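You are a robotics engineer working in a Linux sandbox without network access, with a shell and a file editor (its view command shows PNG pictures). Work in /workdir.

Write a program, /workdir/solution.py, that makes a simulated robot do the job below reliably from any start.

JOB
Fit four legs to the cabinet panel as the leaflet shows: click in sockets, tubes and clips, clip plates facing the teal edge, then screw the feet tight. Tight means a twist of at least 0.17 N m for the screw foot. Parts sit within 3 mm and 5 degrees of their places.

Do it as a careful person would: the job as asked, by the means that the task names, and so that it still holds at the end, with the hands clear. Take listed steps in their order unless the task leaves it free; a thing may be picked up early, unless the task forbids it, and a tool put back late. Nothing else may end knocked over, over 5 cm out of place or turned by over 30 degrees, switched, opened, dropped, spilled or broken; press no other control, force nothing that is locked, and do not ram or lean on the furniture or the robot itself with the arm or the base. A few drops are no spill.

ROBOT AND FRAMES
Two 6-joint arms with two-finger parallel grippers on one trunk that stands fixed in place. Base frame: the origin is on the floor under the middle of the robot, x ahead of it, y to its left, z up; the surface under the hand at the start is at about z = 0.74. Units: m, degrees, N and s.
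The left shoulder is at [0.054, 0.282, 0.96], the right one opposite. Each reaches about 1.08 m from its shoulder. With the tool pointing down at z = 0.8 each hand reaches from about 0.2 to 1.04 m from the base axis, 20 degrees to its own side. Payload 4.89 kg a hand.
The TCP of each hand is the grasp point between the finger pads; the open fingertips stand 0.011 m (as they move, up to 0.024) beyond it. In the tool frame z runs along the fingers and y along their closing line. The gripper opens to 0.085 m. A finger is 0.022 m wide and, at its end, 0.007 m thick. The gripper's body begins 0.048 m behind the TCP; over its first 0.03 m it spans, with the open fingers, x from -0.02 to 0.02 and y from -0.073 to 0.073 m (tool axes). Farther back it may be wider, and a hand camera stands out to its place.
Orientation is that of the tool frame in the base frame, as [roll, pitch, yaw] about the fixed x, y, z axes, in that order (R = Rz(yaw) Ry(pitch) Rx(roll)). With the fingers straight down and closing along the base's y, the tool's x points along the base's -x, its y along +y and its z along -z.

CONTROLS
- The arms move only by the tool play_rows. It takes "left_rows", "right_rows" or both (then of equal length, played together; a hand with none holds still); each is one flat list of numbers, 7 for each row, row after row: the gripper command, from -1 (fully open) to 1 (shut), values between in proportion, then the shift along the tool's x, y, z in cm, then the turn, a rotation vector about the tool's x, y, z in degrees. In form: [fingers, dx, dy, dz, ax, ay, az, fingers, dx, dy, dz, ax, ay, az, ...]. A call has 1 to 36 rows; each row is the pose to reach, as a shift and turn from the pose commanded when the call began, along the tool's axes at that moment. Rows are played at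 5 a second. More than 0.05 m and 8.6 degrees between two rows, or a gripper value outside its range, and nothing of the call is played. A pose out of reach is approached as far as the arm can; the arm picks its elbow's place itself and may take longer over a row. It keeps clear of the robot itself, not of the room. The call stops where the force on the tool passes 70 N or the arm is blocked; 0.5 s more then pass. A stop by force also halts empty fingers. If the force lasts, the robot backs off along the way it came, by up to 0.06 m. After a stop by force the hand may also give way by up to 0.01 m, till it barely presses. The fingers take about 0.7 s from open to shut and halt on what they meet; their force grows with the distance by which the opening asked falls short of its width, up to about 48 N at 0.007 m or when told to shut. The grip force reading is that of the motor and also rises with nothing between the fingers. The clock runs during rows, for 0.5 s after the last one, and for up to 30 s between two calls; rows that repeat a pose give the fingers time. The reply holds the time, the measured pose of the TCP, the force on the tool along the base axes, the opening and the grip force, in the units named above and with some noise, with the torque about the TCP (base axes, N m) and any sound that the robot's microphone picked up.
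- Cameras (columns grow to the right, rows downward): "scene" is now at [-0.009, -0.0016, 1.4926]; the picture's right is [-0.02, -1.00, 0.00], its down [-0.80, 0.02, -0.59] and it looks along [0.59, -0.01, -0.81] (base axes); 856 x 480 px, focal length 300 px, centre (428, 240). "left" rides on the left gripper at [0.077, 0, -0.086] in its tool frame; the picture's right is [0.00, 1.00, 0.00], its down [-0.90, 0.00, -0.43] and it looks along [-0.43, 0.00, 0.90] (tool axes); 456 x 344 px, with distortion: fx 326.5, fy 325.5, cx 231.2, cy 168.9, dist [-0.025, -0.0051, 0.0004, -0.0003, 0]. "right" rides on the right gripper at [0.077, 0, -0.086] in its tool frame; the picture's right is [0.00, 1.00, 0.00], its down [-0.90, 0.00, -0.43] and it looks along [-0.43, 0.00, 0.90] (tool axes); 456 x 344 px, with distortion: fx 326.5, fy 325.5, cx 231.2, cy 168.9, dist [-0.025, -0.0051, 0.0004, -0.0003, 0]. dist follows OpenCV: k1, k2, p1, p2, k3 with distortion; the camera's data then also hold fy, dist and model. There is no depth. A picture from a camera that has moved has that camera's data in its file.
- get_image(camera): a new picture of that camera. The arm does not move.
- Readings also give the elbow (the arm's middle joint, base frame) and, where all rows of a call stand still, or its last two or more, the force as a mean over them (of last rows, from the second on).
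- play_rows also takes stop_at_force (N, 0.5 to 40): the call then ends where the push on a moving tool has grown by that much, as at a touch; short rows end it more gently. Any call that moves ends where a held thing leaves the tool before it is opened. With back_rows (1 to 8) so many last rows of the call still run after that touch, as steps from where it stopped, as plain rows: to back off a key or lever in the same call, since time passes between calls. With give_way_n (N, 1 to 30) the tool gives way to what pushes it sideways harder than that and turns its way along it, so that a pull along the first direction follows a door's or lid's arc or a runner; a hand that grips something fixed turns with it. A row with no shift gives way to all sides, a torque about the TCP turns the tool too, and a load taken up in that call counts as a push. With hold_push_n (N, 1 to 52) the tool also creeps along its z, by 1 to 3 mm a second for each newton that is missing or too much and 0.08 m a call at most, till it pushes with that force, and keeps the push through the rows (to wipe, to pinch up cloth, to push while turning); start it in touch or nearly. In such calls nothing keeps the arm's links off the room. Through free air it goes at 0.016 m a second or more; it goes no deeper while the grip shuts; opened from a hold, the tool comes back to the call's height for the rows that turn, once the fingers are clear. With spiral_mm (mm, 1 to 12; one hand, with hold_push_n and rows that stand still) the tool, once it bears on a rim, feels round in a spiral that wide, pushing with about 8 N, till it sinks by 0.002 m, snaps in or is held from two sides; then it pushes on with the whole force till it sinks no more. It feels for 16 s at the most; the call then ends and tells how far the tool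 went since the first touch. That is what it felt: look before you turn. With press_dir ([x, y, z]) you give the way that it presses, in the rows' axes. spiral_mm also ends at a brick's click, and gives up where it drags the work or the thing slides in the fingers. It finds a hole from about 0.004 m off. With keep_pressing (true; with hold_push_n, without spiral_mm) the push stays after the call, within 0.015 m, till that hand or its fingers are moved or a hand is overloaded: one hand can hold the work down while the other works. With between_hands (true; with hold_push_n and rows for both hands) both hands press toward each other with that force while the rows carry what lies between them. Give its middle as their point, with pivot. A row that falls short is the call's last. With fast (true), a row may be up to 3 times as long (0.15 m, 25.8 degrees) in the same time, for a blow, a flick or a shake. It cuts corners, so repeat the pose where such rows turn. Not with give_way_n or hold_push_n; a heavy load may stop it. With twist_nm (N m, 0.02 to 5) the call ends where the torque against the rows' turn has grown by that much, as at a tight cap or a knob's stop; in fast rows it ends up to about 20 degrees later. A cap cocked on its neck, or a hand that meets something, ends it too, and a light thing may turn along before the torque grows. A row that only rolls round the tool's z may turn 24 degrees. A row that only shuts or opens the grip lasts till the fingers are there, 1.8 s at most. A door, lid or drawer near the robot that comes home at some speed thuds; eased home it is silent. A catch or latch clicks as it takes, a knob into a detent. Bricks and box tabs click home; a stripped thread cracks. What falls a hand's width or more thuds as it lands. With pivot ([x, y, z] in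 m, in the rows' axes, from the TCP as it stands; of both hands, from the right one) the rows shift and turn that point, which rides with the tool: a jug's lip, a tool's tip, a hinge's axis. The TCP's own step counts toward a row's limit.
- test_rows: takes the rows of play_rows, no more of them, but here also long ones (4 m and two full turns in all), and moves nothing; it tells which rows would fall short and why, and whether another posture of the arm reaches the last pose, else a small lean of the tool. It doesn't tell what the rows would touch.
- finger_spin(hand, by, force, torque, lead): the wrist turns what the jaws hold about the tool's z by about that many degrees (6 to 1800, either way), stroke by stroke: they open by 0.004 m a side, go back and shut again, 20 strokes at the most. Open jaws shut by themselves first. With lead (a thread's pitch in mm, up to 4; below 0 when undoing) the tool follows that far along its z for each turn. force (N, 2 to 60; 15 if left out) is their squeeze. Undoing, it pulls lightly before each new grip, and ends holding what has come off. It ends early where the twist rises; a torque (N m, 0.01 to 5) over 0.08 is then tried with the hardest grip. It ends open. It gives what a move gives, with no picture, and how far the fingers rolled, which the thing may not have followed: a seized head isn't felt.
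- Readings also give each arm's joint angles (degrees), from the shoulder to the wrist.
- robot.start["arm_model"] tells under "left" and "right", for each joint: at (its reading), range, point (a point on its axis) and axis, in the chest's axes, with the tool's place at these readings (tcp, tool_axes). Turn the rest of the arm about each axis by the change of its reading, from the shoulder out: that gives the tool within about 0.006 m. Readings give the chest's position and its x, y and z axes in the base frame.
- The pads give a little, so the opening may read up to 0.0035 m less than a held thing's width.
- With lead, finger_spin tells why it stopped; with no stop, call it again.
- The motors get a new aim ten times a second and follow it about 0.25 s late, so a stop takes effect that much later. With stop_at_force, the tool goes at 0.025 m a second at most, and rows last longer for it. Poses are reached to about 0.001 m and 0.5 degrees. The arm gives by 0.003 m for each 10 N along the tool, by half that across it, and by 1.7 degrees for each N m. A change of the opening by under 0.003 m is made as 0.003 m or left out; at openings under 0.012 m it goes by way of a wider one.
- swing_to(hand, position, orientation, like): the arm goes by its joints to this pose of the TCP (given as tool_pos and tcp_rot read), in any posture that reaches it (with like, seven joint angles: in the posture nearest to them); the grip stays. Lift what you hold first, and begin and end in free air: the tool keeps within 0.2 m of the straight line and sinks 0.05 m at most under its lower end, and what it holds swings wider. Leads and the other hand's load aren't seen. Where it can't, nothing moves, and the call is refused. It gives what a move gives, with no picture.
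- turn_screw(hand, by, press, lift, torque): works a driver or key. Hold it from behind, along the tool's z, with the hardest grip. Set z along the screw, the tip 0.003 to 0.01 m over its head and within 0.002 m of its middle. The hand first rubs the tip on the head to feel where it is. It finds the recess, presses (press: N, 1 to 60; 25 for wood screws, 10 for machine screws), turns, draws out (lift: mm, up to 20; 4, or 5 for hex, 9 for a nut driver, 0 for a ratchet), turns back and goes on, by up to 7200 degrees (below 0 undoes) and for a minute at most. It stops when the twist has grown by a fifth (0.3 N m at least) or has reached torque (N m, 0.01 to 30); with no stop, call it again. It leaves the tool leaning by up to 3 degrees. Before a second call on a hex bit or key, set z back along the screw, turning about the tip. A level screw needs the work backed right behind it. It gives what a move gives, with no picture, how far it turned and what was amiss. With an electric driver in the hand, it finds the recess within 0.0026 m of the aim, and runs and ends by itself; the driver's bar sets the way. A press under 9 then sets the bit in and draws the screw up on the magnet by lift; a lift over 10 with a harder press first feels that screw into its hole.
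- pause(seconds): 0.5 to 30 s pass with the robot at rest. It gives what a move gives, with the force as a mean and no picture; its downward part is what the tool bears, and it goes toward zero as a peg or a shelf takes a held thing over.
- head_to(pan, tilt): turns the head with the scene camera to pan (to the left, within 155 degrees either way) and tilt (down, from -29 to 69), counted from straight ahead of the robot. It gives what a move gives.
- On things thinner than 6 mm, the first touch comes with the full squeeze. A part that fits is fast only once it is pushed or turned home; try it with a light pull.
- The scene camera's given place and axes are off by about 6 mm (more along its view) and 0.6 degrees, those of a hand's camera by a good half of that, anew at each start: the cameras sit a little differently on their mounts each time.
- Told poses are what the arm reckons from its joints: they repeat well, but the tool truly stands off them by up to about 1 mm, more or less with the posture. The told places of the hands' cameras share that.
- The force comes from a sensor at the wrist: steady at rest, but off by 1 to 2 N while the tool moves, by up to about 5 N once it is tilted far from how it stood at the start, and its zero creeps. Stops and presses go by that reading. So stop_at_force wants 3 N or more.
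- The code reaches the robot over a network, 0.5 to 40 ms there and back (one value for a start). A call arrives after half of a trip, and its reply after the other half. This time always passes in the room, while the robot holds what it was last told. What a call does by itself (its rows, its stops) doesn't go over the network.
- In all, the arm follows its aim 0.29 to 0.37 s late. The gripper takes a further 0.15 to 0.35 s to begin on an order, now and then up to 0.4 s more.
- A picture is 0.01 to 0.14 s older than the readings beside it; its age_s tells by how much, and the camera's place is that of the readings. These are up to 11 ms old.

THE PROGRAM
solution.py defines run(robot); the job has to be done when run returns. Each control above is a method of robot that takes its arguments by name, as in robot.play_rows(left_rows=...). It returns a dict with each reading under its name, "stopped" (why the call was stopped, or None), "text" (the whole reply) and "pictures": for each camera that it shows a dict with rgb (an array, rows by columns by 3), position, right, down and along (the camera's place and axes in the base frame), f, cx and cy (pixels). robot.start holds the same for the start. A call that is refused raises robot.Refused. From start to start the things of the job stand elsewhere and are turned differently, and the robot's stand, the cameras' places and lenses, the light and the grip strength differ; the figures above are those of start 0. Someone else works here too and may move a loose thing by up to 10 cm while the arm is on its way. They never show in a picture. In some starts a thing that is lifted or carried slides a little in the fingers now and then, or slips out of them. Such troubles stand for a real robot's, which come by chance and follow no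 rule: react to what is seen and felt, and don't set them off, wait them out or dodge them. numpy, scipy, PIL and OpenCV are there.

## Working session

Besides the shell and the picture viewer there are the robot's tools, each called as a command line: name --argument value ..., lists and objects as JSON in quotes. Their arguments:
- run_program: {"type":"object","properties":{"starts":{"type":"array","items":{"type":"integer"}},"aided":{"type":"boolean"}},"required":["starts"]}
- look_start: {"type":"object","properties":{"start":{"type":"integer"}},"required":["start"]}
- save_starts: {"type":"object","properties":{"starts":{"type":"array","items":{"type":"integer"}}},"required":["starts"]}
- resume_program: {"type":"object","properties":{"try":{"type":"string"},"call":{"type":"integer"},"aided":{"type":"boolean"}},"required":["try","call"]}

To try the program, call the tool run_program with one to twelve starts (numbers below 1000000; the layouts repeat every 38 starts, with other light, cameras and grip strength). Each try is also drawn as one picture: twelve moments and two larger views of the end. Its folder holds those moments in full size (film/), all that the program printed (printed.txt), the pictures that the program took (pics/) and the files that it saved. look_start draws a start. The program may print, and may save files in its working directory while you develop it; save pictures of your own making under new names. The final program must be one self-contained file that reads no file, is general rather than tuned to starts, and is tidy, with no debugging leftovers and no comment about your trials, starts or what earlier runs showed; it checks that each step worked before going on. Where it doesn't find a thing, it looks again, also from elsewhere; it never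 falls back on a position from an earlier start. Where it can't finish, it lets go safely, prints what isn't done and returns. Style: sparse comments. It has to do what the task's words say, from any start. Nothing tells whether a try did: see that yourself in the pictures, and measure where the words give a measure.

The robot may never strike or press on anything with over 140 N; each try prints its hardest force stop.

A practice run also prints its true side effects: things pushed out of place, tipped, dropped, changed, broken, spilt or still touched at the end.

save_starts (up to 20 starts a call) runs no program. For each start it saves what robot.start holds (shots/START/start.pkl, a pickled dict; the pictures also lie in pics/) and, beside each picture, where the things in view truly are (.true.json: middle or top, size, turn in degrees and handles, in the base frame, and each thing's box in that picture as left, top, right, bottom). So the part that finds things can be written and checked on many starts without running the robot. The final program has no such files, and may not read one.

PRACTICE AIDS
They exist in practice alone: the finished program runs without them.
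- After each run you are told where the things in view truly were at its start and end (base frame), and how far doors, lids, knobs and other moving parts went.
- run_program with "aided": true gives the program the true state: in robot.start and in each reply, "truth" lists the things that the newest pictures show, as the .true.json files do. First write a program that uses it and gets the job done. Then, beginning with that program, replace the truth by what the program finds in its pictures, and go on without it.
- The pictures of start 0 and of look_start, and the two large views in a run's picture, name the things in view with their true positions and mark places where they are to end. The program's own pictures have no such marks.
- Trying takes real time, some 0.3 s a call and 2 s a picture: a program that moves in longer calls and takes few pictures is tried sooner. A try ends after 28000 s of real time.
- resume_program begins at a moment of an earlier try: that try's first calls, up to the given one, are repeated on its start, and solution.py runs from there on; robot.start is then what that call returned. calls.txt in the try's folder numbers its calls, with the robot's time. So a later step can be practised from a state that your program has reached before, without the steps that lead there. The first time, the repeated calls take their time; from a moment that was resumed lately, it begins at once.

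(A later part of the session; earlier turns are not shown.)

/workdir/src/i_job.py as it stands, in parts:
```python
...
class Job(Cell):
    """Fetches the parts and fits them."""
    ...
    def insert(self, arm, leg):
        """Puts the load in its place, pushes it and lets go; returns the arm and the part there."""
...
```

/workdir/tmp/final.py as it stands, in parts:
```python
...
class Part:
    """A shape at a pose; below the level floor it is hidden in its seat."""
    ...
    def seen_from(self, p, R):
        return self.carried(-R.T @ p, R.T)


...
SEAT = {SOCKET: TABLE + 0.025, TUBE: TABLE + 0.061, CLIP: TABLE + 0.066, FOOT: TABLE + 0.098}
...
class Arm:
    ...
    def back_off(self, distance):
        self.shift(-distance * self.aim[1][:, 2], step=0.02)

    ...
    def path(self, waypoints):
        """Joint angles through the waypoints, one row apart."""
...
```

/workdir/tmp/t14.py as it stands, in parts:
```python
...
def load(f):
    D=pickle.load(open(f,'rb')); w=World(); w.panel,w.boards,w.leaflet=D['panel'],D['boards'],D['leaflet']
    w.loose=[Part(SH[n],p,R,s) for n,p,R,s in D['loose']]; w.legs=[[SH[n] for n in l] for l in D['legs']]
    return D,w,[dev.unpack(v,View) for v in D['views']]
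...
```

run_program --starts '[2021]' --aided false

```text
start 2021: the program ran to its end; ended at 1239 s after 670 calls; force stops 0; side effects: none; picture: runs/050_start2021/film.png
truly, at the start (base frame, m): cabinet bottom panel middle [0.423, -0.049, 0.749], turned 1.0 degrees; leg socket middle [0.358, 0.273, 0.771], turned 20.0 degrees; leg tube middle [0.399, 0.095, 0.757], turned -103.0 degrees; screw foot middle [0.584, 0.42, 0.757], turned -150.0 degrees; plinth clip middle [0.504, 0.357, 0.761], turned 2.0 degrees; leg socket middle [0.318, -0.369, 0.759], turned -7.0 degrees; leg tube middle [0.339, -0.275, 0.77], turned -174.0 degrees; screw foot middle [0.565, -0.227, 0.761], turned 67.0 degrees; plinth clip middle [0.516, -0.453, 0.761], turned 0.0 degrees; leg socket middle [0.388, 0.434, 0.766], turned -160.0 degrees; leg tube middle [0.487, 0.256, 0.79], turned -93.0 degrees; screw foot middle [0.576, 0.316, 0.775], turned -93.0 degrees; leg socket middle [0.421, -0.529, 0.766], turned -26.0 degrees; leg tube middle [0.501, -0.349, 0.77], turned 31.0 degrees; screw foot middle [0.575, -0.42, 0.775], turned -90.0 degrees; parts board middle [0.473, 0.271, 0.758], turned -93.0 degrees
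truly, at the end (base frame, m): cabinet bottom panel middle [0.423, -0.048, 0.749], turned 0.0 degrees; leg socket middle [0.318, -0.116, 0.765], turned 29.0 degrees; leg tube middle [0.318, -0.116, 0.801], turned -14.0 degrees; screw foot middle [0.318, 0.029, 0.838], turned 104.0 degrees; plinth clip middle [0.528, -0.123, 0.806], turned -1.0 degrees; leg socket middle [0.318, 0.029, 0.765], turned -6.0 degrees; leg tube middle [0.318, 0.029, 0.801], turned -105.0 degrees; screw foot middle [0.318, -0.116, 0.838], turned 76.0 degrees; plinth clip middle [0.318, -0.122, 0.806], turned 0.0 degrees; leg socket middle [0.528, -0.117, 0.765], turned 14.0 degrees; leg tube middle [0.528, -0.117, 0.801], turned -81.0 degrees; screw foot middle [0.528, -0.117, 0.838], turned -99.0 degrees; leg socket middle [0.528, 0.028, 0.765], turned -146.0 degrees; leg tube middle [0.528, 0.028, 0.801], turned 166.0 degrees; screw foot middle [0.528, 0.028, 0.838], turned -81.0 degrees
All four legs are fitted and their feet are tight.
```

```bash
cd /workdir; awk '$1>150 && $1<172' runs/050_start2021/calls.txt | awk '{printf "%s:%s:%s  ", $1,$2,substr($4,1,4)}'
```

```text
151:248.8:test  152:252.4:play  153:252.4:get_  154:254.4:play  155:255.7:play  156:257.3:play  157:260.4:play  158:262.2:play  159:263.5:play  160:265.0:play  161:265.1:test  162:268.3:play  163:268.4:get_  164:268.7:test  165:271.7:play  166:271.8:get_  167:271.9:test  168:273.8:play  169:273.8:get_  170:281.6:test  171:283.9:play  
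```

```bash
cd /workdir; cp solution.py tmp/final_050.py; ls shots | head -3; cat > solution.py <<'E'
import sys, pickle, glob, types, numpy as np
sys.path.insert(0, '/workdir/tmp')
import final_050 as S
def run(robot):
    fake = types.SimpleNamespace(start=pickle.load(open(sorted(glob.glob('/workdir/shots/*/start.pkl'))[0], 'rb')))
    job = S.Job(fake); job.robot, job.state = robot, robot.start
    arm = job.arms[0]; arm.aim, arm.width, arm.gap = arm.pose, 0, 0.04
    p, R = arm.pose
    seat = S.Part(S.SOCKET, [p[0], p[1], S.SEAT[S.SOCKET]], np.eye(3))
    arm.load = S.Part(S.SOCKET, p - 0.013 * S.UP, np.eye(3)).seen_from(p, R)
    call = job.call
    def spy(name, **k):
        r = call(name, **k)
        print(round(r['clock']), r['left_tool_pos'][2], r['left_ft_force'][2], {a: b for a, b in k.items() if a in ('hold_push_n', 'spiral_mm', 'stop_at_force')}, job.snapped)
        return r
    job.call = spy
    job.aim_at = lambda arm, leg: seat
    job.insert(arm, 2)
    arm.back_off(0.06)
E
```

```text
0
1
10
```

resume_program --try "runs/050_start2021" --call 154

```text
start 2021: the program ran to its end; ended at 296 s after 15 calls; force stops 0; side effects: none; picture: runs/051_start2021/film.png
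truly, at the start (base frame, m): cabinet bottom panel middle [0.423, -0.049, 0.749], turned 1.0 degrees; leg socket middle [0.358, 0.273, 0.771], turned 20.0 degrees; leg tube middle [0.399, 0.095, 0.757], turned -103.0 degrees; screw foot middle [0.584, 0.42, 0.757], turned -150.0 degrees; plinth clip middle [0.504, 0.357, 0.761], turned 2.0 degrees; leg socket middle [0.318, -0.369, 0.759], turned -7.0 degrees; leg tube middle [0.339, -0.275, 0.77], turned -174.0 degrees; screw foot middle [0.565, -0.227, 0.761], turned 67.0 degrees; plinth clip middle [0.516, -0.453, 0.761], turned 0.0 degrees; leg socket middle [0.388, 0.434, 0.766], turned -160.0 degrees; leg tube middle [0.487, 0.256, 0.79], turned -93.0 degrees; screw foot middle [0.576, 0.316, 0.775], turned -93.0 degrees; leg socket middle [0.421, -0.529, 0.766], turned -26.0 degrees; leg tube middle [0.501, -0.349, 0.77], turned 31.0 degrees; screw foot middle [0.575, -0.42, 0.775], turned -90.0 degrees; parts board middle [0.473, 0.271, 0.758], turned -93.0 degrees
truly, at the end (base frame, m): cabinet bottom panel middle [0.421, -0.049, 0.749], turned 0.0 degrees; leg socket middle [0.317, -0.119, 0.765], turned 30.0 degrees; leg tube middle [0.399, 0.096, 0.757], turned -100.0 degrees; screw foot middle [0.584, 0.42, 0.757], turned -150.0 degrees; plinth clip middle [0.504, 0.357, 0.761], turned 2.0 degrees; leg socket middle [0.318, -0.369, 0.759], turned -7.0 degrees; leg tube middle [0.339, -0.275, 0.77], turned -174.0 degrees; screw foot middle [0.565, -0.227, 0.761], turned 67.0 degrees; plinth clip middle [0.516, -0.453, 0.761], turned 0.0 degrees; leg socket middle [0.527, -0.117, 0.765], turned 14.0 degrees; leg tube middle [0.487, 0.256, 0.79], turned -93.0 degrees; screw foot middle [0.576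, 0.316, 0.775], turned -93.0 degrees; leg socket middle [0.526, 0.028, 0.765], turned -143.0 degrees; leg tube middle [0.501, -0.349, 0.77], turned 31.0 degrees; screw foot middle [0.575, -0.42, 0.775], turned -90.0 degrees; leaflet middle [0.771, -0.006, 0.873], turned -90.0 degrees
256 0.8097 0.2 {} False
257 0.7976 5.2 {} False
258 0.7941 -3.2 {'stop_at_force': 4} False
260 0.7923 16.5 {'hold_push_n': 15} False
262 0.7923 2.7 {'hold_push_n': 1} False
279 0.7901 7.2 {'hold_push_n': 15, 'spiral_mm': 4} False
281 0.7901 -0.4 {'hold_push_n': 1} False
282 0.7953 -6.7 {} False
284 0.7901 -5.6 {} False
287 0.7894 22.6 {'hold_push_n': 24} False
288 0.7895 0.2 {'hold_push_n': 1} False
292 0.7855 37.8 {'hold_push_n': 38} True
293 0.7856 -1.2 {'hold_push_n': 1} True
295 0.7855 0.0 {} True
296 0.8455 -1.3 {} True
```

```bash
cd /workdir; cp solution.py tmp/probe2.py; cp tmp/final_050.py solution.py; echo restored
```

```text
restored
```

```bash
cd /workdir; cmp solution.py tmp/final.py && echo "solution.py is the current build"
```

```text
solution.py is the current build
```

run_program --starts '[2026,2027,2028,2029,2030,2031,2032,2033,2034,2035,2036,2037]' --aided false

```text
start 2026: the program ran to its end; ended at 1187 s after 646 calls; force stops 0; side effects: none; picture: runs/052_start2026/film.png
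truly, at the start (base frame, m): cabinet bottom panel middle [0.446, 0.038, 0.749], turned -169.0 degrees; leg socket middle [0.405, 0.32, 0.773], turned -90.0 degrees; leg tube middle [0.313, 0.434, 0.763], turned 99.0 degrees; screw foot middle [0.334, 0.32, 0.773], turned -7.0 degrees; plinth clip middle [0.489, 0.445, 0.761], turned -90.0 degrees; leg socket middle [0.344, -0.201, 0.771], turned 89.0 degrees; leg tube middle [0.315, -0.324, 0.763], turned 123.0 degrees; screw foot middle [0.644, -0.254, 0.757], turned 103.0 degrees; plinth clip middle [0.489, -0.345, 0.761], turned -90.0 degrees; leg socket middle [0.405, 0.42, 0.773], turned -90.0 degrees; leg tube middle [0.503, 0.385, 0.77], turned 133.0 degrees; screw foot middle [0.575, 0.42, 0.775], turned -90.0 degrees; leg socket middle [0.405, -0.32, 0.773], turned -90.0 degrees; leg tube middle [0.486, -0.251, 0.77], turned 164.0 degrees; screw foot middle [0.596, -0.389, 0.773], turned -10.0 degrees; leaflet middle [0.777, 0.145, 0.873], turned -102.0 degrees
truly, at the end (base frame, m): cabinet bottom panel middle [0.447, 0.037, 0.749], turned -169.0 degrees; leg socket middle [0.536, 0.126, 0.765], turned -87.0 degrees; leg tube middle [0.536, 0.126, 0.801], turned 29.0 degrees; screw foot middle [0.536, 0.126, 0.838], turned -3.0 degrees; plinth clip middle [0.329, 0.09, 0.806], turned -169.0 degrees; leg socket middle [0.359, -0.058, 0.765], turned 91.0 degrees; leg tube middle [0.359, -0.058, 0.801], turned -142.0 degrees; screw foot middle [0.565, -0.016, 0.838], turned 103.0 degrees; plinth clip middle [0.535, 0.132, 0.806], turned -168.0 degrees; leg socket middle [0.565, -0.016, 0.765], turned -92.0 degrees; leg tube middle [0.565, -0.016, 0.801], turned 24.0 degrees; screw foot middle [0.359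, -0.058, 0.838], turned -167.0 degrees; leg socket middle [0.33, 0.084, 0.765], turned -59.0 degrees; leg tube middle [0.33, 0.084, 0.801], turned -60.0 degrees; screw foot middle [0.33, 0.084, 0.838], turned 10.0 degrees
Not confirmed: the clip of leg 1 may not face the teal edge.

start 2027: the program ran to its end; ended at 1219 s after 668 calls; force stops 0; side effects: none; picture: runs/052_start2027/film.png
truly, at the start (base frame, m): cabinet bottom panel middle [0.441, 0.031, 0.749], turned -88.0 degrees; leg socket middle [0.341, 0.269, 0.771], turned 67.0 degrees; leg tube middle [0.512, 0.212, 0.757], turned -65.0 degrees; screw foot middle [0.649, 0.488, 0.757], turned 133.0 degrees; plinth clip middle [0.465, 0.422, 0.761], turned 109.0 degrees; leg socket middle [0.351, -0.206, 0.771], turned -1.0 degrees; leg tube middle [0.513, -0.165, 0.77], turned 5.0 degrees; screw foot middle [0.593, -0.418, 0.761], turned -48.0 degrees; plinth clip middle [0.494, -0.386, 0.761], turned 162.0 degrees; leg socket middle [0.486, 0.348, 0.771], turned -161.0 degrees; leg tube middle [0.419, 0.612, 0.758], turned 83.0 degrees; screw foot middle [0.698, 0.385, 0.761], turned -36.0 degrees; leg socket middle [0.416, -0.319, 0.773], turned -90.0 degrees; leg tube middle [0.489, -0.313, 0.77], turned -27.0 degrees; screw foot middle [0.586, -0.32, 0.775], turned -90.0 degrees; parts board middle [0.475, 0.37, 0.758], turned -90.0 degrees
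truly, at the end (base frame, m): cabinet bottom panel middle [0.438, 0.031, 0.749], turned -88.0 degrees; leg socket middle [0.373, -0.077, 0.765], turned 62.0 degrees; leg tube middle [0.365, 0.133, 0.801], turned -50.0 degrees; screw foot middle [0.518, -0.071, 0.838], turned 39.0 degrees; plinth clip middle [0.36, 0.133, 0.806], turned -88.0 degrees; leg socket middle [0.51, 0.138, 0.765], turned -22.0 degrees; leg tube middle [0.518, -0.071, 0.801], turned 19.0 degrees; screw foot middle [0.373, -0.077, 0.838], turned 45.0 degrees; plinth clip middle [0.368, -0.077, 0.806], turned -88.0 degrees; leg socket middle [0.365, 0.133, 0.765], turned -167.0 degrees; leg tube middle [0.373, -0.077, 0.801], turned 158.0 degrees; screw foot middle [0.51, 0.138, 0.838], turned 115.0 degrees; leg socket middle [0.518, -0.071, 0.765], turned -67.0 degrees; leg tube middle [0.51, 0.138, 0.801], turned -134.0 degrees; screw foot middle [0.365, 0.133, 0.838], turned 13.0 degrees
All four legs are fitted and their feet are tight.

start 2028: the program ran to its end; ended at 1316 s after 836 calls; force stops 0; side effects: none; picture: runs/052_start2028/film.png
truly, at the start (base frame, m): cabinet bottom panel middle [0.418, 0.057, 0.749], turned -86.0 degrees; leg socket middle [0.355, 0.32, 0.773], turned -90.0 degrees; leg tube middle [0.54, 0.224, 0.762], turned -111.0 degrees; screw foot middle [0.244, 0.28, 0.757], turned 116.0 degrees; plinth clip middle [0.445, 0.486, 0.761], turned -127.0 degrees; leg socket middle [0.352, -0.225, 0.773], turned -88.0 degrees; leg tube middle [0.254, -0.182, 0.758], turned -178.0 degrees; screw foot middle [0.443, -0.189, 0.773], turned 132.0 degrees; plinth clip middle [0.447, -0.377, 0.761], turned -103.0 degrees; leg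 socket middle [0.333, 0.532, 0.765], turned -125.0 degrees; leg tube middle [0.42, 0.361, 0.77], turned 119.0 degrees; screw foot middle [0.525, 0.42, 0.775], turned -90.0 degrees; leg socket middle [0.355, -0.325, 0.773], turned -88.0 degrees; leg tube middle [0.424, -0.309, 0.77], turned -136.0 degrees; screw foot middle [0.526, -0.38, 0.774], turned 112.0 degrees; leaflet middle [0.716, 0.1, 0.873], turned -90.0 degrees
truly, at the end (base frame, m): cabinet bottom panel middle [0.42, 0.057, 0.749], turned -86.0 degrees; leg socket middle [0.344, 0.157, 0.765], turned -98.0 degrees; leg tube middle [0.344, 0.157, 0.801], turned -137.0 degrees; screw foot middle [0.488, 0.167, 0.838], turned -82.0 degrees; plinth clip middle [0.338, 0.157, 0.806], turned -86.0 degrees; leg socket middle [0.503, -0.042, 0.765], turned -107.0 degrees; leg tube middle [0.488, 0.167, 0.801], turned -70.0 degrees; screw foot middle [0.344, 0.157, 0.838], turned 143.0 degrees; plinth clip middle [0.352, -0.053, 0.806], turned -86.0 degrees; leg socket middle [0.488, 0.167, 0.765], turned 163.0 degrees; leg tube middle [0.358, -0.052, 0.801], turned -179.0 degrees; screw foot middle [0.358, -0.052, 0.838], turned -88.0 degrees; leg socket middle [0.358, -0.052, 0.765], turned -75.0 degrees; leg tube middle [0.503, -0.042, 0.801], turned -103.0 degrees; screw foot middle [0.503, -0.042, 0.838], turned -162.0 degrees
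All four legs are fitted and their feet are tight.

start 2029: the program ran to its end; ended at 1253 s after 690 calls; force stops 0; side effects: none; picture: runs/052_start2029/film.png
truly, at the start (base frame, m): cabinet bottom panel middle [0.494, -0.055, 0.749], turned -93.0 degrees; leg socket middle [0.395, 0.223, 0.771], turned -111.0 degrees; leg tube middle [0.504, 0.144, 0.77], turned 7.0 degrees; screw foot middle [0.618, 0.426, 0.757], turned 10.0 degrees; plinth clip middle [0.536, 0.348, 0.761], turned -92.0 degrees; leg socket middle [0.395, -0.297, 0.771], turned -148.0 degrees; leg tube middle [0.548, -0.252, 0.77], turned -18.0 degrees; screw foot middle [0.682, -0.335, 0.761], turned -1.0 degrees; plinth clip middle [0.537, -0.449, 0.761], turned 118.0 degrees; leg socket middle [0.451, 0.327, 0.773], turned -92.0 degrees; leg tube middle [0.534, 0.258, 0.79], turned -92.0 degrees; screw foot middle [0.621, 0.32, 0.775], turned -92.0 degrees; leg socket middle [0.437, -0.524, 0.766], turned -3.0 degrees; leg tube middle [0.54, -0.355, 0.79], turned -90.0 degrees; screw foot middle [0.625, -0.42, 0.775], turned -90.0 degrees; parts board middle [0.519, 0.274, 0.758], turned -92.0 degrees
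truly, at the end (base frame, m): cabinet bottom panel middle [0.496, -0.054, 0.749], turned -94.0 degrees; leg socket middle [0.565, -0.163, 0.765], turned -80.0 degrees; leg tube middle [0.565, -0.163, 0.801], turned -48.0 degrees; screw foot middle [0.578, 0.046, 0.838], turned -83.0 degrees; plinth clip middle [0.415, -0.154, 0.806], turned -93.0 degrees; leg socket middle [0.42, -0.154, 0.765], turned -147.0 degrees; leg tube middle [0.578, 0.046, 0.801], turned -105.0 degrees; screw foot middle [0.434, 0.056, 0.838], turned 76.0 degrees; plinth clip middle [0.428, 0.056, 0.806], turned -94.0 degrees; leg socket middle [0.434, 0.056, 0.765], turned -103.0 degrees; leg tube middle [0.42, -0.154, 0.801], turned -153.0 degrees; screw foot middle [0.42, -0.154, 0.838], turned -116.0 degrees; leg socket middle [0.578, 0.046, 0.765], turned -150.0 degrees; leg tube middle [0.434, 0.056, 0.801], turned -88.0 degrees; screw foot middle [0.565, -0.163, 0.838], turned -31.0 degrees
All four legs are fitted and their feet are tight.

start 2030: the program ran to its end; ended at 1179 s after 674 calls; force stops 0; side effects: none; picture: runs/052_start2030/film.png
truly, at the start (base frame, m): cabinet bottom panel middle [0.475, 0.0, 0.749], turned -90.0 degrees; leg socket middle [0.502, 0.207, 0.771], turned -107.0 degrees; leg tube middle [0.47, 0.466, 0.759], turned 86.0 degrees; screw foot middle [0.318, 0.34, 0.761], turned -40.0 degrees; plinth clip middle [0.503, 0.392, 0.761], turned -82.0 degrees; leg socket middle [0.32, -0.336, 0.759], turned 40.0 degrees; leg tube middle [0.395, -0.168, 0.757], turned 96.0 degrees; screw foot middle [0.571, -0.199, 0.773], turned 1.0 degrees; plinth clip middle [0.61, -0.444, 0.761], turned -160.0 degrees; leg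 socket middle [0.405, 0.37, 0.773], turned -90.0 degrees; leg tube middle [0.473, 0.328, 0.77], turned 14.0 degrees; screw foot middle [0.575, 0.37, 0.775], turned -90.0 degrees; leg socket middle [0.405, -0.37, 0.773], turned -90.0 degrees; leg tube middle [0.499, -0.322, 0.77], turned 14.0 degrees; screw foot middle [0.575, -0.37, 0.775], turned -90.0 degrees; parts board middle [0.475, 0.32, 0.758], turned -90.0 degrees
truly, at the end (base frame, m): cabinet bottom panel middle [0.477, 0.0, 0.749], turned -90.0 degrees; leg socket middle [0.408, -0.105, 0.765], turned -109.0 degrees; leg tube middle [0.408, -0.105, 0.801], turned -9.0 degrees; screw foot middle [0.408, -0.105, 0.838], turned -33.0 degrees; plinth clip middle [0.402, 0.105, 0.806], turned -90.0 degrees; leg socket middle [0.553, 0.105, 0.765], turned 28.0 degrees; leg tube middle [0.408, 0.105, 0.801], turned 149.0 degrees; screw foot middle [0.408, 0.105, 0.838], turned 21.0 degrees; plinth clip middle [0.402, -0.105, 0.806], turned -89.0 degrees; leg socket middle [0.408, 0.105, 0.765], turned -102.0 degrees; leg tube middle [0.553, -0.105, 0.801], turned 15.0 degrees; screw foot middle [0.553, -0.105, 0.838], turned -83.0 degrees; leg socket middle [0.553, -0.105, 0.765], turned -36.0 degrees; leg tube middle [0.553, 0.105, 0.801], turned -17.0 degrees; screw foot middle [0.553, 0.105, 0.838], turned -29.0 degrees
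All four legs are fitted and their feet are tight.

start 2031: the program ran to its end; ended at 1234 s after 656 calls; force stops 0; side effects: none; picture: runs/052_start2031/film.png
truly, at the start (base frame, m): cabinet bottom panel middle [0.49, -0.048, 0.749], turned 90.0 degrees; leg socket middle [0.472, 0.167, 0.771], turned 173.0 degrees; leg tube middle [0.407, 0.491, 0.759], turned -55.0 degrees; screw foot middle [0.633, 0.414, 0.757], turned 134.0 degrees; plinth clip middle [0.525, 0.361, 0.761], turned 3.0 degrees; leg socket middle [0.383, -0.358, 0.771], turned 153.0 degrees; leg tube middle [0.484, -0.256, 0.769], turned 23.0 degrees; screw foot middle [0.659, -0.315, 0.773], turned -10.0 degrees; plinth clip middle [0.516, -0.424, 0.761], turned -7.0 degrees; leg socket middle [0.442, 0.33, 0.773], turned -96.0 degrees; leg tube middle [0.517, 0.27, 0.77], turned 19.0 degrees; screw foot middle [0.611, 0.313, 0.775], turned -96.0 degrees; leg socket middle [0.436, -0.529, 0.766], turned -180.0 degrees; leg tube middle [0.554, -0.419, 0.77], turned 170.0 degrees; screw foot middle [0.652, -0.574, 0.761], turned 168.0 degrees; parts board middle [0.514, -0.372, 0.758], turned -91.0 degrees
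truly, at the end (base frame, m): cabinet bottom panel middle [0.489, -0.047, 0.749], turned 91.0 degrees; leg socket middle [0.557, 0.059, 0.765], turned -179.0 degrees; leg tube middle [0.56, -0.151, 0.801], turned -113.0 degrees; screw foot middle [0.415, -0.152, 0.838], turned -10.0 degrees; plinth clip middle [0.565, -0.151, 0.806], turned 92.0 degrees; leg socket middle [0.412, 0.058, 0.765], turned 157.0 degrees; leg tube middle [0.412, 0.058, 0.801], turned -104.0 degrees; screw foot middle [0.557, 0.059, 0.838], turned 7.0 degrees; plinth clip middle [0.563, 0.059, 0.806], turned 90.0 degrees; leg socket middle [0.56, -0.151, 0.765], turned -87.0 degrees; leg tube middle [0.415, -0.152, 0.801], turned -15.0 degrees; screw foot middle [0.56, -0.151, 0.838], turned -100.0 degrees; leg socket middle [0.415, -0.152, 0.765], turned -74.0 degrees; leg tube middle [0.557, 0.059, 0.801], turned -90.0 degrees; screw foot middle [0.412, 0.058, 0.838], turned 43.0 degrees
All four legs are fitted and their feet are tight.

start 2032: the program ran to its end; ended at 1263 s after 672 calls; force stops 0; side effects: none; picture: runs/052_start2032/film.png
truly, at the start (base frame, m): cabinet bottom panel middle [0.541, -0.119, 0.749], turned -88.0 degrees; leg socket middle [0.421, 0.116, 0.771], turned -177.0 degrees; leg tube middle [0.576, 0.151, 0.77], turned -2.0 degrees; screw foot middle [0.69, 0.358, 0.761], turned 100.0 degrees; plinth clip middle [0.514, 0.331, 0.761], turned -2.0 degrees; leg socket middle [0.37, -0.345, 0.759], turned -21.0 degrees; leg tube middle [0.552, -0.288, 0.771], turned -64.0 degrees; screw foot middle [0.777, -0.402, 0.761], turned -11.0 degrees; plinth clip middle [0.536, -0.479, 0.761], turned 75.0 degrees; leg socket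 middle [0.45, 0.292, 0.773], turned -90.0 degrees; leg tube middle [0.576, 0.249, 0.77], turned 5.0 degrees; screw foot middle [0.657, 0.216, 0.774], turned -6.0 degrees; leg socket middle [0.455, -0.47, 0.773], turned -90.0 degrees; leg tube middle [0.559, -0.41, 0.77], turned -75.0 degrees; screw foot middle [0.617, -0.532, 0.774], turned -77.0 degrees; leaflet middle [0.811, -0.136, 0.873], turned -96.0 degrees
truly, at the end (base frame, m): cabinet bottom panel middle [0.542, -0.119, 0.749], turned -88.0 degrees; leg socket middle [0.477, -0.227, 0.765], turned 114.0 degrees; leg tube middle [0.469, -0.017, 0.801], turned 76.0 degrees; screw foot middle [0.469, -0.017, 0.838], turned 98.0 degrees; plinth clip middle [0.471, -0.227, 0.806], turned -88.0 degrees; leg socket middle [0.613, -0.011, 0.765], turned 67.0 degrees; leg tube middle [0.613, -0.011, 0.801], turned -127.0 degrees; screw foot middle [0.613, -0.011, 0.838], turned 38.0 degrees; plinth clip middle [0.463, -0.017, 0.806], turned -88.0 degrees; leg socket middle [0.469, -0.017, 0.765], turned -91.0 degrees; leg tube middle [0.622, -0.221, 0.801], turned 45.0 degrees; screw foot middle [0.622, -0.221, 0.838], turned 27.0 degrees; leg socket middle [0.622, -0.221, 0.765], turned -84.0 degrees; leg tube middle [0.477, -0.227, 0.801], turned 180.0 degrees; screw foot middle [0.477, -0.227, 0.838], turned -52.0 degrees
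Trying again: the tube isn't seen where it lay.
All four legs are fitted and their feet are tight.

start 2033: the program ran to its end; ended at 1307 s after 730 calls; force stops 0; side effects: none; picture: runs/052_start2033/film.png
truly, at the start (base frame, m): cabinet bottom panel middle [0.439, 0.015, 0.749], turned 90.0 degrees; leg socket middle [0.388, 0.241, 0.771], turned 95.0 degrees; leg tube middle [0.622, 0.202, 0.77], turned 10.0 degrees; screw foot middle [0.751, 0.277, 0.761], turned 94.0 degrees; plinth clip middle [0.555, 0.426, 0.761], turned 45.0 degrees; leg socket middle [0.504, -0.195, 0.771], turned 39.0 degrees; leg tube middle [0.347, -0.403, 0.758], turned -161.0 degrees; screw foot middle [0.625, -0.27, 0.775], turned -90.0 degrees; plinth clip middle [0.539, -0.395, 0.761], turned -90.0 degrees; leg socket middle [0.456, 0.385, 0.773], turned -92.0 degrees; leg tube middle [0.538, 0.317, 0.79], turned -92.0 degrees; screw foot middle [0.626, 0.379, 0.775], turned -92.0 degrees; leg socket middle [0.455, -0.37, 0.773], turned -90.0 degrees; leg tube middle [0.556, -0.337, 0.77], turned 154.0 degrees; screw foot middle [0.63, -0.44, 0.773], turned -79.0 degrees; parts board middle [0.524, 0.333, 0.758], turned -92.0 degrees
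truly, at the end (base frame, m): cabinet bottom panel middle [0.44, 0.014, 0.749], turned 90.0 degrees; leg socket middle [0.51, 0.118, 0.765], turned 57.0 degrees; leg tube middle [0.365, 0.12, 0.801], turned 43.0 degrees; screw foot middle [0.364, -0.09, 0.838], turned -41.0 degrees; plinth clip middle [0.514, -0.092, 0.806], turned 90.0 degrees; leg socket middle [0.364, -0.09, 0.765], turned 59.0 degrees; leg tube middle [0.51, 0.118, 0.801], turned -94.0 degrees; screw foot middle [0.51, 0.118, 0.838], turned -55.0 degrees; plinth clip middle [0.516, 0.118, 0.806], turned 89.0 degrees; leg socket middle [0.509, -0.092, 0.765], turned -92.0 degrees; leg tube middle [0.509, -0.092, 0.801], turned -109.0 degrees; screw foot middle [0.509, -0.092, 0.838], turned -155.0 degrees; leg socket middle [0.365, 0.12, 0.765], turned -93.0 degrees; leg tube middle [0.364, -0.09, 0.801], turned -165.0 degrees; screw foot middle [0.365, 0.12, 0.838], turned 39.0 degrees
Trying again: the socket slipped out of the right hand.
Trying again: the clip slipped out of the right hand.
All four legs are fitted and their feet are tight.

start 2034: the program ran to its end; ended at 1163 s after 644 calls; force stops 0; side effects: none; picture: runs/052_start2034/film.png
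truly, at the start (base frame, m): cabinet bottom panel middle [0.463, 0.099, 0.749], turned -77.0 degrees; leg socket middle [0.349, 0.324, 0.771], turned 87.0 degrees; leg tube middle [0.49, 0.345, 0.79], turned -90.0 degrees; screw foot middle [0.638, 0.456, 0.758], turned 173.0 degrees; plinth clip middle [0.448, 0.544, 0.761], turned -23.0 degrees; leg socket middle [0.405, -0.17, 0.773], turned -90.0 degrees; leg tube middle [0.509, -0.117, 0.77], turned -117.0 degrees; screw foot middle [0.575, -0.17, 0.775], turned -90.0 degrees; plinth clip middle [0.497, -0.325, 0.761], turned -167.0 degrees; leg socket middle [0.405, 0.47, 0.773], turned -90.0 degrees; leg tube middle [0.49, 0.405, 0.79], turned -90.0 degrees; screw foot middle [0.555, 0.537, 0.773], turned 97.0 degrees; leg socket middle [0.405, -0.27, 0.773], turned -90.0 degrees; leg tube middle [0.49, -0.205, 0.79], turned -90.0 degrees; screw foot middle [0.575, -0.27, 0.775], turned -90.0 degrees; parts board middle [0.475, -0.22, 0.758], turned -90.0 degrees
truly, at the end (base frame, m): cabinet bottom panel middle [0.462, 0.097, 0.749], turned -77.0 degrees; leg socket middle [0.513, 0.216, 0.765], turned 10.0 degrees; leg tube middle [0.371, 0.184, 0.801], turned -134.0 degrees; screw foot middle [0.513, 0.216, 0.838], turned -180.0 degrees; plinth clip middle [0.413, -0.022, 0.806], turned -77.0 degrees; leg socket middle [0.418, -0.021, 0.765], turned -92.0 degrees; leg tube middle [0.513, 0.216, 0.801], turned -31.0 degrees; screw foot middle [0.418, -0.021, 0.838], turned -52.0 degrees; plinth clip middle [0.366, 0.183, 0.806], turned -77.0 degrees; leg socket middle [0.371, 0.184, 0.765], turned -103.0 degrees; leg tube middle [0.56, 0.012, 0.801], turned -133.0 degrees; screw foot middle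 [0.371, 0.184, 0.838], turned 102.0 degrees; leg socket middle [0.56, 0.012, 0.765], turned -15.0 degrees; leg tube middle [0.418, -0.021, 0.801], turned -45.0 degrees; screw foot middle [0.56, 0.012, 0.838], turned -33.0 degrees
All four legs are fitted and their feet are tight.

start 2035: the program ran to its end; ended at 1180 s after 645 calls; force stops 0; side effects: none; picture: runs/052_start2035/film.png
truly, at the start (base frame, m): cabinet bottom panel middle [0.542, 0.005, 0.749], turned -91.0 degrees; leg socket middle [0.496, 0.275, 0.773], turned -92.0 degrees; leg tube middle [0.401, 0.205, 0.763], turned -136.0 degrees; screw foot middle [0.666, 0.269, 0.775], turned -92.0 degrees; plinth clip middle [0.585, 0.397, 0.761], turned -92.0 degrees; leg socket middle [0.579, -0.219, 0.771], turned 67.0 degrees; leg tube middle [0.66, -0.194, 0.77], turned -169.0 degrees; screw foot middle [0.515, -0.473, 0.761], turned -126.0 degrees; plinth clip middle [0.593, -0.397, 0.761], turned -89.0 degrees; leg socket middle [0.5, 0.375, 0.773], turned -92.0 degrees; leg tube middle [0.593, 0.328, 0.77], turned 22.0 degrees; screw foot middle [0.667, 0.437, 0.773], turned 161.0 degrees; leg socket middle [0.508, -0.374, 0.773], turned -89.0 degrees; leg tube middle [0.599, -0.324, 0.77], turned 92.0 degrees; screw foot middle [0.678, -0.37, 0.775], turned -89.0 degrees; parts board middle [0.568, 0.323, 0.758], turned -92.0 degrees
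truly, at the end (base frame, m): cabinet bottom panel middle [0.542, 0.005, 0.749], turned -91.0 degrees; leg socket middle [0.475, 0.111, 0.765], turned -101.0 degrees; leg tube middle [0.475, 0.111, 0.801], turned -179.0 degrees; screw foot middle [0.475, 0.111, 0.838], turned -84.0 degrees; plinth clip middle [0.465, -0.099, 0.806], turned -91.0 degrees; leg socket middle [0.616, -0.102, 0.765], turned 64.0 degrees; leg tube middle [0.471, -0.099, 0.801], turned -134.0 degrees; screw foot middle [0.471, -0.099, 0.838], turned -100.0 degrees; plinth clip middle [0.47, 0.111, 0.806], turned -92.0 degrees; leg socket middle [0.62, 0.108, 0.765], turned -103.0 degrees; leg tube middle [0.62, 0.108, 0.801], turned 106.0 degrees; screw foot middle [0.62, 0.108, 0.838], turned 150.0 degrees; leg socket middle [0.471, -0.099, 0.765], turned -74.0 degrees; leg tube middle [0.616, -0.102, 0.801], turned -152.0 degrees; screw foot middle [0.616, -0.102, 0.838], turned -37.0 degrees
All four legs are fitted and their feet are tight.

start 2036: the program ran to its end; ended at 1251 s after 810 calls; force stops 1, the hardest at 70 N; side effects: none; picture: runs/052_start2036/film.png
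truly, at the start (base frame, m): cabinet bottom panel middle [0.438, -0.047, 0.749], turned -93.0 degrees; leg socket middle [0.432, 0.195, 0.771], turned -2.0 degrees; leg tube middle [0.245, 0.217, 0.758], turned -180.0 degrees; screw foot middle [0.368, 0.398, 0.773], turned -4.0 degrees; plinth clip middle [0.435, 0.352, 0.761], turned -91.0 degrees; leg socket middle [0.249, -0.395, 0.759], turned 172.0 degrees; leg tube middle [0.292, -0.289, 0.77], turned -94.0 degrees; screw foot middle [0.399, -0.26, 0.773], turned -28.0 degrees; plinth clip middle [0.422, -0.443, 0.761], turned -91.0 degrees; leg socket middle [0.35, 0.328, 0.773], turned -91.0 degrees; leg tube middle [0.434, 0.262, 0.79], turned -91.0 degrees; screw foot middle [0.52, 0.326, 0.775], turned -91.0 degrees; leg socket middle [0.339, -0.416, 0.773], turned -91.0 degrees; leg tube middle [0.425, -0.353, 0.79], turned -91.0 degrees; screw foot middle [0.508, -0.42, 0.775], turned -91.0 degrees; parts board middle [0.419, 0.277, 0.758], turned -91.0 degrees
truly, at the end (base frame, m): cabinet bottom panel middle [0.439, -0.045, 0.749], turned -95.0 degrees; leg socket middle [0.361, -0.144, 0.765], turned -3.0 degrees; leg tube middle [0.523, 0.053, 0.801], turned -97.0 degrees; screw foot middle [0.523, 0.053, 0.838], turned 6.0 degrees; plinth clip middle [0.355, -0.143, 0.806], turned -96.0 degrees; leg socket middle [0.523, 0.053, 0.765], turned -51.0 degrees; leg tube middle [0.506, -0.156, 0.801], turned -107.0 degrees; screw foot middle [0.361, -0.144, 0.838], turned -13.0 degrees; plinth clip middle [0.373, 0.066, 0.806], turned -95.0 degrees; leg socket middle [0.379, 0.065, 0.765], turned -109.0 degrees; leg tube middle [0.379, 0.065, 0.801], turned -135.0 degrees; screw foot middle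 [0.506, -0.156, 0.838], turned -93.0 degrees; leg socket middle [0.506, -0.156, 0.765], turned -93.0 degrees; leg tube middle [0.361, -0.144, 0.801], turned -18.0 degrees; screw foot middle [0.379, 0.065, 0.838], turned -19.0 degrees
All four legs are fitted and their feet are tight.

start 2037: the program ran to its end; ended at 1267 s after 675 calls; force stops 0; side effects: none; picture: runs/052_start2037/film.png
truly, at the start (base frame, m): cabinet bottom panel middle [0.338, -0.057, 0.749], turned 93.0 degrees; leg socket middle [0.298, 0.224, 0.771], turned 113.0 degrees; leg tube middle [0.528, 0.106, 0.757], turned -87.0 degrees; screw foot middle [0.427, 0.229, 0.773], turned -64.0 degrees; plinth clip middle [0.356, 0.374, 0.761], turned 87.0 degrees; leg socket middle [0.288, -0.319, 0.771], turned 117.0 degrees; leg tube middle [0.459, -0.271, 0.77], turned -103.0 degrees; screw foot middle [0.496, -0.182, 0.761], turned 95.0 degrees; plinth clip middle [0.437, -0.481, 0.761], turned -87.0 degrees; leg socket middle [0.353, 0.305, 0.773], turned -87.0 degrees; leg tube middle [0.444, 0.305, 0.77], turned 124.0 degrees; screw foot middle [0.495, 0.472, 0.761], turned -10.0 degrees; leg socket middle [0.358, -0.424, 0.773], turned -89.0 degrees; leg tube middle [0.462, -0.366, 0.77], turned 160.0 degrees; screw foot middle [0.528, -0.422, 0.775], turned -89.0 degrees; leaflet middle [0.715, -0.056, 0.873], turned -93.0 degrees
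truly, at the end (base frame, m): cabinet bottom panel middle [0.337, -0.057, 0.749], turned 93.0 degrees; leg socket middle [0.401, 0.051, 0.765], turned 129.0 degrees; leg tube middle [0.412, -0.158, 0.801], turned 164.0 degrees; screw foot middle [0.412, -0.158, 0.838], turned -101.0 degrees; plinth clip middle [0.406, 0.052, 0.806], turned 93.0 degrees; leg socket middle [0.267, -0.166, 0.765], turned 113.0 degrees; leg tube middle [0.401, 0.051, 0.801], turned -35.0 degrees; screw foot middle [0.267, -0.166, 0.838], turned -14.0 degrees; plinth clip middle [0.418, -0.158, 0.806], turned 93.0 degrees; leg socket middle [0.412, -0.158, 0.765], turned -100.0 degrees; leg tube middle [0.256, 0.044, 0.801], turned -135.0 degrees; screw foot middle [0.256, 0.044, 0.838], turned 92.0 degrees; leg socket middle [0.256, 0.044, 0.765], turned -47.0 degrees; leg tube middle [0.267, -0.166, 0.801], turned -104.0 degrees; screw foot middle [0.401, 0.051, 0.838], turned -61.0 degrees
All four legs are fitted and their feet are tight.
```

```bash
cd /workdir; cmp solution.py runs/052_start2036/solution.py && echo same; python - <<'E'
import glob,os,json,numpy as np
d='/workdir/runs/052_start2036'
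L=[l.split() for l in open(d+'/calls.txt') if l[0].isdigit()]
P=sorted((f for f in glob.glob(d+'/pics/*.json') if not os.path.basename(f).startswith('000')),key=lambda f:int(os.path.basename(f).split('_')[0]))
k=0;t0=0;run=[];tests=0
for n,t,_,name in L:
    t=float(t)
    if name=='play_rows': run.append('%.1f'%(t-t0))
    if name=='test_rows': tests+=1
    if name=='get_image':
        j=json.load(open(P[k])); k+=1
        if len(run)>2 and t<880 or tests>8: print(n,round(t),'t%d'%tests,' '.join(run),'|',os.path.basename(P[k-1])[:-5],np.round(j['position'],2))
        run=[];tests=0
    t0=t
E
```

```text
same
71 104 t1 1.2 2.8 2.1 1.5 1.5 2.1 | 085_left [0.36 0.03 0.92]
85 129 t1 1.9 1.3 1.6 2.3 2.0 3.0 2.0 3.0 2.0 1.3 1.5 2.7 | 103_left [ 0.37 -0.1   1.11]
102 152 t1 1.2 2.9 2.1 1.5 1.5 3.4 | 122_left [ 0.34 -0.17  0.92]
118 196 t1 2.0 1.3 1.6 2.3 1.9 17.3 2.0 3.0 2.0 3.1 1.9 1.7 1.7 2.3 | 141_left [ 0.38 -0.1   1.11]
137 227 t1 1.3 2.9 2.7 1.5 1.3 3.1 | 163_right [ 0.51 -0.12  0.92]
147 243 t1 2.0 1.3 1.7 3.1 1.9 1.3 1.5 2.9 | 174_right [0.36 0.04 1.1 ]
184 259 t29 2.1 | 212_right [ 0.27 -0.4   0.96]
192 273 t1 1.3 2.9 2.3 1.5 1.3 5.0 | 221_right [0.51 0.1  0.95]
216 313 t2 2.2 1.3 1.6 2.4 1.9 3.1 1.9 1.3 1.5 1.5 3.1 1.3 2.0 3.0 1.4 1.4 1.9 1.1 1.5 1.7 2.7 | 247_right [ 0.49 -0.02  1.11]
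238 353 t1 1.3 2.9 2.1 1.5 1.3 2.5 | 271_left [0.37 0.03 0.97]
248 370 t1 1.9 1.3 2.8 3.1 1.9 1.3 1.5 2.9 | 282_left [ 0.36 -0.11  1.16]
267 404 t1 1.2 2.7 2.5 1.5 1.3 3.4 | 303_right [ 0.4  -0.14  0.97]
277 421 t1 2.1 1.3 2.8 3.1 1.9 1.9 1.5 1.9 | 314_right [ 0.49 -0.08  1.17]
405 446 t119 3.5 3.9 | 443_right [ 0.24 -0.28  0.96]
413 459 t1 1.2 2.9 3.0 1.5 1.5 2.7 | 451_right [ 0.43 -0.07  0.95]
427 483 t2 2.2 2.7 2.0 1.4 1.7 5.7 2.5 | 466_left [ 0.48 -0.18  0.97]
439 502 t1 1.8 1.4 1.7 2.3 1.9 3.1 1.9 1.3 1.7 2.6 | 479_left [ 0.36 -0.11  1.17]
469 543 t1 1.5 2.7 2.2 1.5 1.5 4.9 | 510_left [0.49 0.02 1.03]
483 567 t2 2.1 2.7 2.5 1.3 1.5 4.7 3.5 | 525_right [0.49 0.08 0.97]
495 589 t1 2.0 1.3 2.8 3.1 1.9 3.1 1.9 1.5 1.5 2.1 | 538_right [ 0.33 -0.01  1.16]
518 622 t2 1.3 2.9 2.1 1.5 1.5 2.9 1.3 1.8 1.3 1.7 2.3 | 562_right [ 0.63 -0.36  0.98]
532 643 t1 1.3 2.7 2.3 1.5 1.5 4.1 | 576_right [0.37 0.03 0.98]
549 676 t1 2.6 1.3 4.2 3.1 1.9 1.3 2.3 1.5 2.3 3.9 1.8 1.1 1.3 1.5 3.3 | 594_right [ 0.39 -0.08  1.17]
571 714 t1 1.3 2.7 2.3 1.5 1.3 3.3 | 617_left [ 0.35 -0.18  0.98]
590 747 t1 2.6 1.3 1.6 2.3 1.9 3.1 1.9 1.3 2.5 1.3 2.1 3.1 1.3 1.1 1.3 1.5 3.3 | 637_left [ 0.36 -0.11  1.16]
612 781 t1 1.3 2.7 2.5 1.5 1.3 3.6 | 660_right [0.35 0.09 1.01]
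646 878 t1 2.2 1.3 2.3 3.1 1.9 1.3 1.1 3.3 2.2 12.1 1.5 4.1 2.0 13.7 1.3 4.1 2.2 12.1 1.3 3.9 2.2 3.1 1.1 1.1 1.1 1.1 1.3 1.5 1.5 2.5 1.7 2.1 | 696_right [ 0.5  -0.02  1.17]
```

View /workdir/runs/052_start2036/film.png

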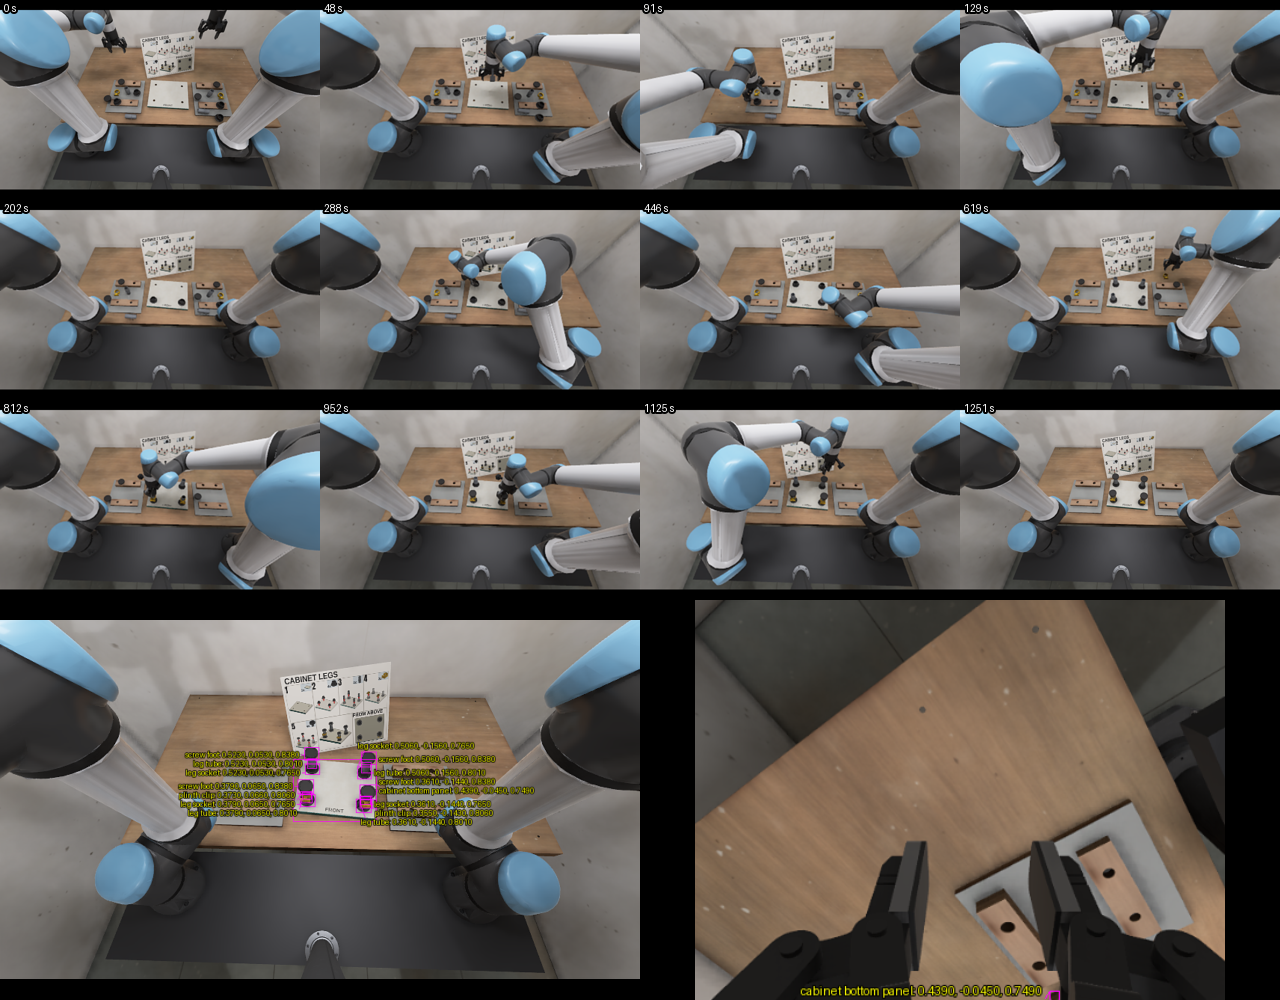

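```bash
cd /workdir; awk '$1>192 && $1<217' runs/052_start2036/calls.txt | awk '{printf "%s:%s:%s  ", $1,$2,substr($4,1,4)}'; cat > solution.py <<'E'
def run(robot):
    print([l for l in robot.start["text"].splitlines() if not any(k in l for k in ("joint", "elbow", "chest", "left_", "head"))])
E
```

```text
193:275.5:play  194:276.8:play  195:278.4:play  196:280.8:play  197:282.7:play  198:285.8:play  199:287.7:play  200:289.0:play  201:290.5:play  202:290.5:test  203:292.0:play  204:295.1:play  205:296.4:play  206:298.4:play  207:301.4:play  208:302.8:play  209:304.2:play  210:306.1:play  211:307.2:play  212:308.7:play  213:310.4:play  214:310.5:test  215:313.2:play  216:313.2:get_  
```

resume_program --try "runs/052_start2036" --call 209

```text
start 2036: the program ran to its end; ended at 304 s after 0 calls; force stops 1, the hardest at 70 N; side effects: lg socket1 is still touched; picture: runs/053_start2036/film.png
truly, at the start (base frame, m): cabinet bottom panel middle [0.438, -0.047, 0.749], turned -93.0 degrees; leg socket middle [0.432, 0.195, 0.771], turned -2.0 degrees; leg tube middle [0.245, 0.217, 0.758], turned -180.0 degrees; screw foot middle [0.368, 0.398, 0.773], turned -4.0 degrees; plinth clip middle [0.435, 0.352, 0.761], turned -91.0 degrees; leg socket middle [0.249, -0.395, 0.759], turned 172.0 degrees; leg tube middle [0.292, -0.289, 0.77], turned -94.0 degrees; screw foot middle [0.399, -0.26, 0.773], turned -28.0 degrees; plinth clip middle [0.422, -0.443, 0.761], turned -91.0 degrees; leg socket middle [0.35, 0.328, 0.773], turned -91.0 degrees; leg tube middle [0.434, 0.262, 0.79], turned -91.0 degrees; screw foot middle [0.52, 0.326, 0.775], turned -91.0 degrees; leg socket middle [0.339, -0.416, 0.773], turned -91.0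 degrees; leg tube middle [0.425, -0.353, 0.79], turned -91.0 degrees; screw foot middle [0.508, -0.42, 0.775], turned -91.0 degrees; parts board middle [0.419, 0.277, 0.758], turned -91.0 degrees
truly, at the end (base frame, m): cabinet bottom panel middle [0.437, -0.044, 0.749], turned -94.0 degrees; leg socket middle [0.361, -0.144, 0.765], turned -3.0 degrees; leg tube middle [0.245, 0.217, 0.758], turned -180.0 degrees; screw foot middle [0.368, 0.398, 0.773], turned -4.0 degrees; plinth clip middle [0.435, 0.352, 0.761], turned -91.0 degrees; leg socket middle [0.521, 0.055, 0.765], turned -50.0 degrees; leg tube middle [0.295, -0.289, 0.77], turned -7.0 degrees; screw foot middle [0.399, -0.26, 0.773], turned -28.0 degrees; leg socket middle [0.376, 0.066, 0.765], turned -109.0 degrees; leg tube middle [0.434, 0.262, 0.79], turned -91.0 degrees; screw foot middle [0.52, 0.326, 0.775], turned -91.0 degrees; leg socket middle [0.505, -0.154, 0.765], turned -92.0 degrees; leg tube middle [0.425, -0.353, 0.79], turned -91.0 degrees; leaflet middle [0.738, -0.05, 0.873], turned -76.0 degrees; parts board middle [0.419, 0.277, 0.758], turned -91.0 degrees; parts board middle [0.41, -0.367, 0.758], turned -91.0 degrees
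['clock: 304.2', 'right_tool_pos: [0.5201, 0.0568, 0.8067]', 'right_tcp_rot: [179.7, 0.2, -74.9]', 'right_ft_force: [-1.9, 0.1, -0.3]', 'right_mean force: [-4.86, -1.58, 15.48]', 'right_wrist_torque: [-0.03, -0.35, -0.02]', 'right_opening: 0.0273', 'right_gripper_force: 0.1', 'heard: snap', 'stops so far: 1, the hardest at 70 N', 'stopped in row 5 (right hand): the force on the tool passed its limit at 70 N (the readings are from after the stop); the commanded pose is now the measured one']
```

```bash
cd /workdir; cp solution.py tmp/probe.py; cp tmp/final_050.py solution.py; echo restored
```

```text
restored
```

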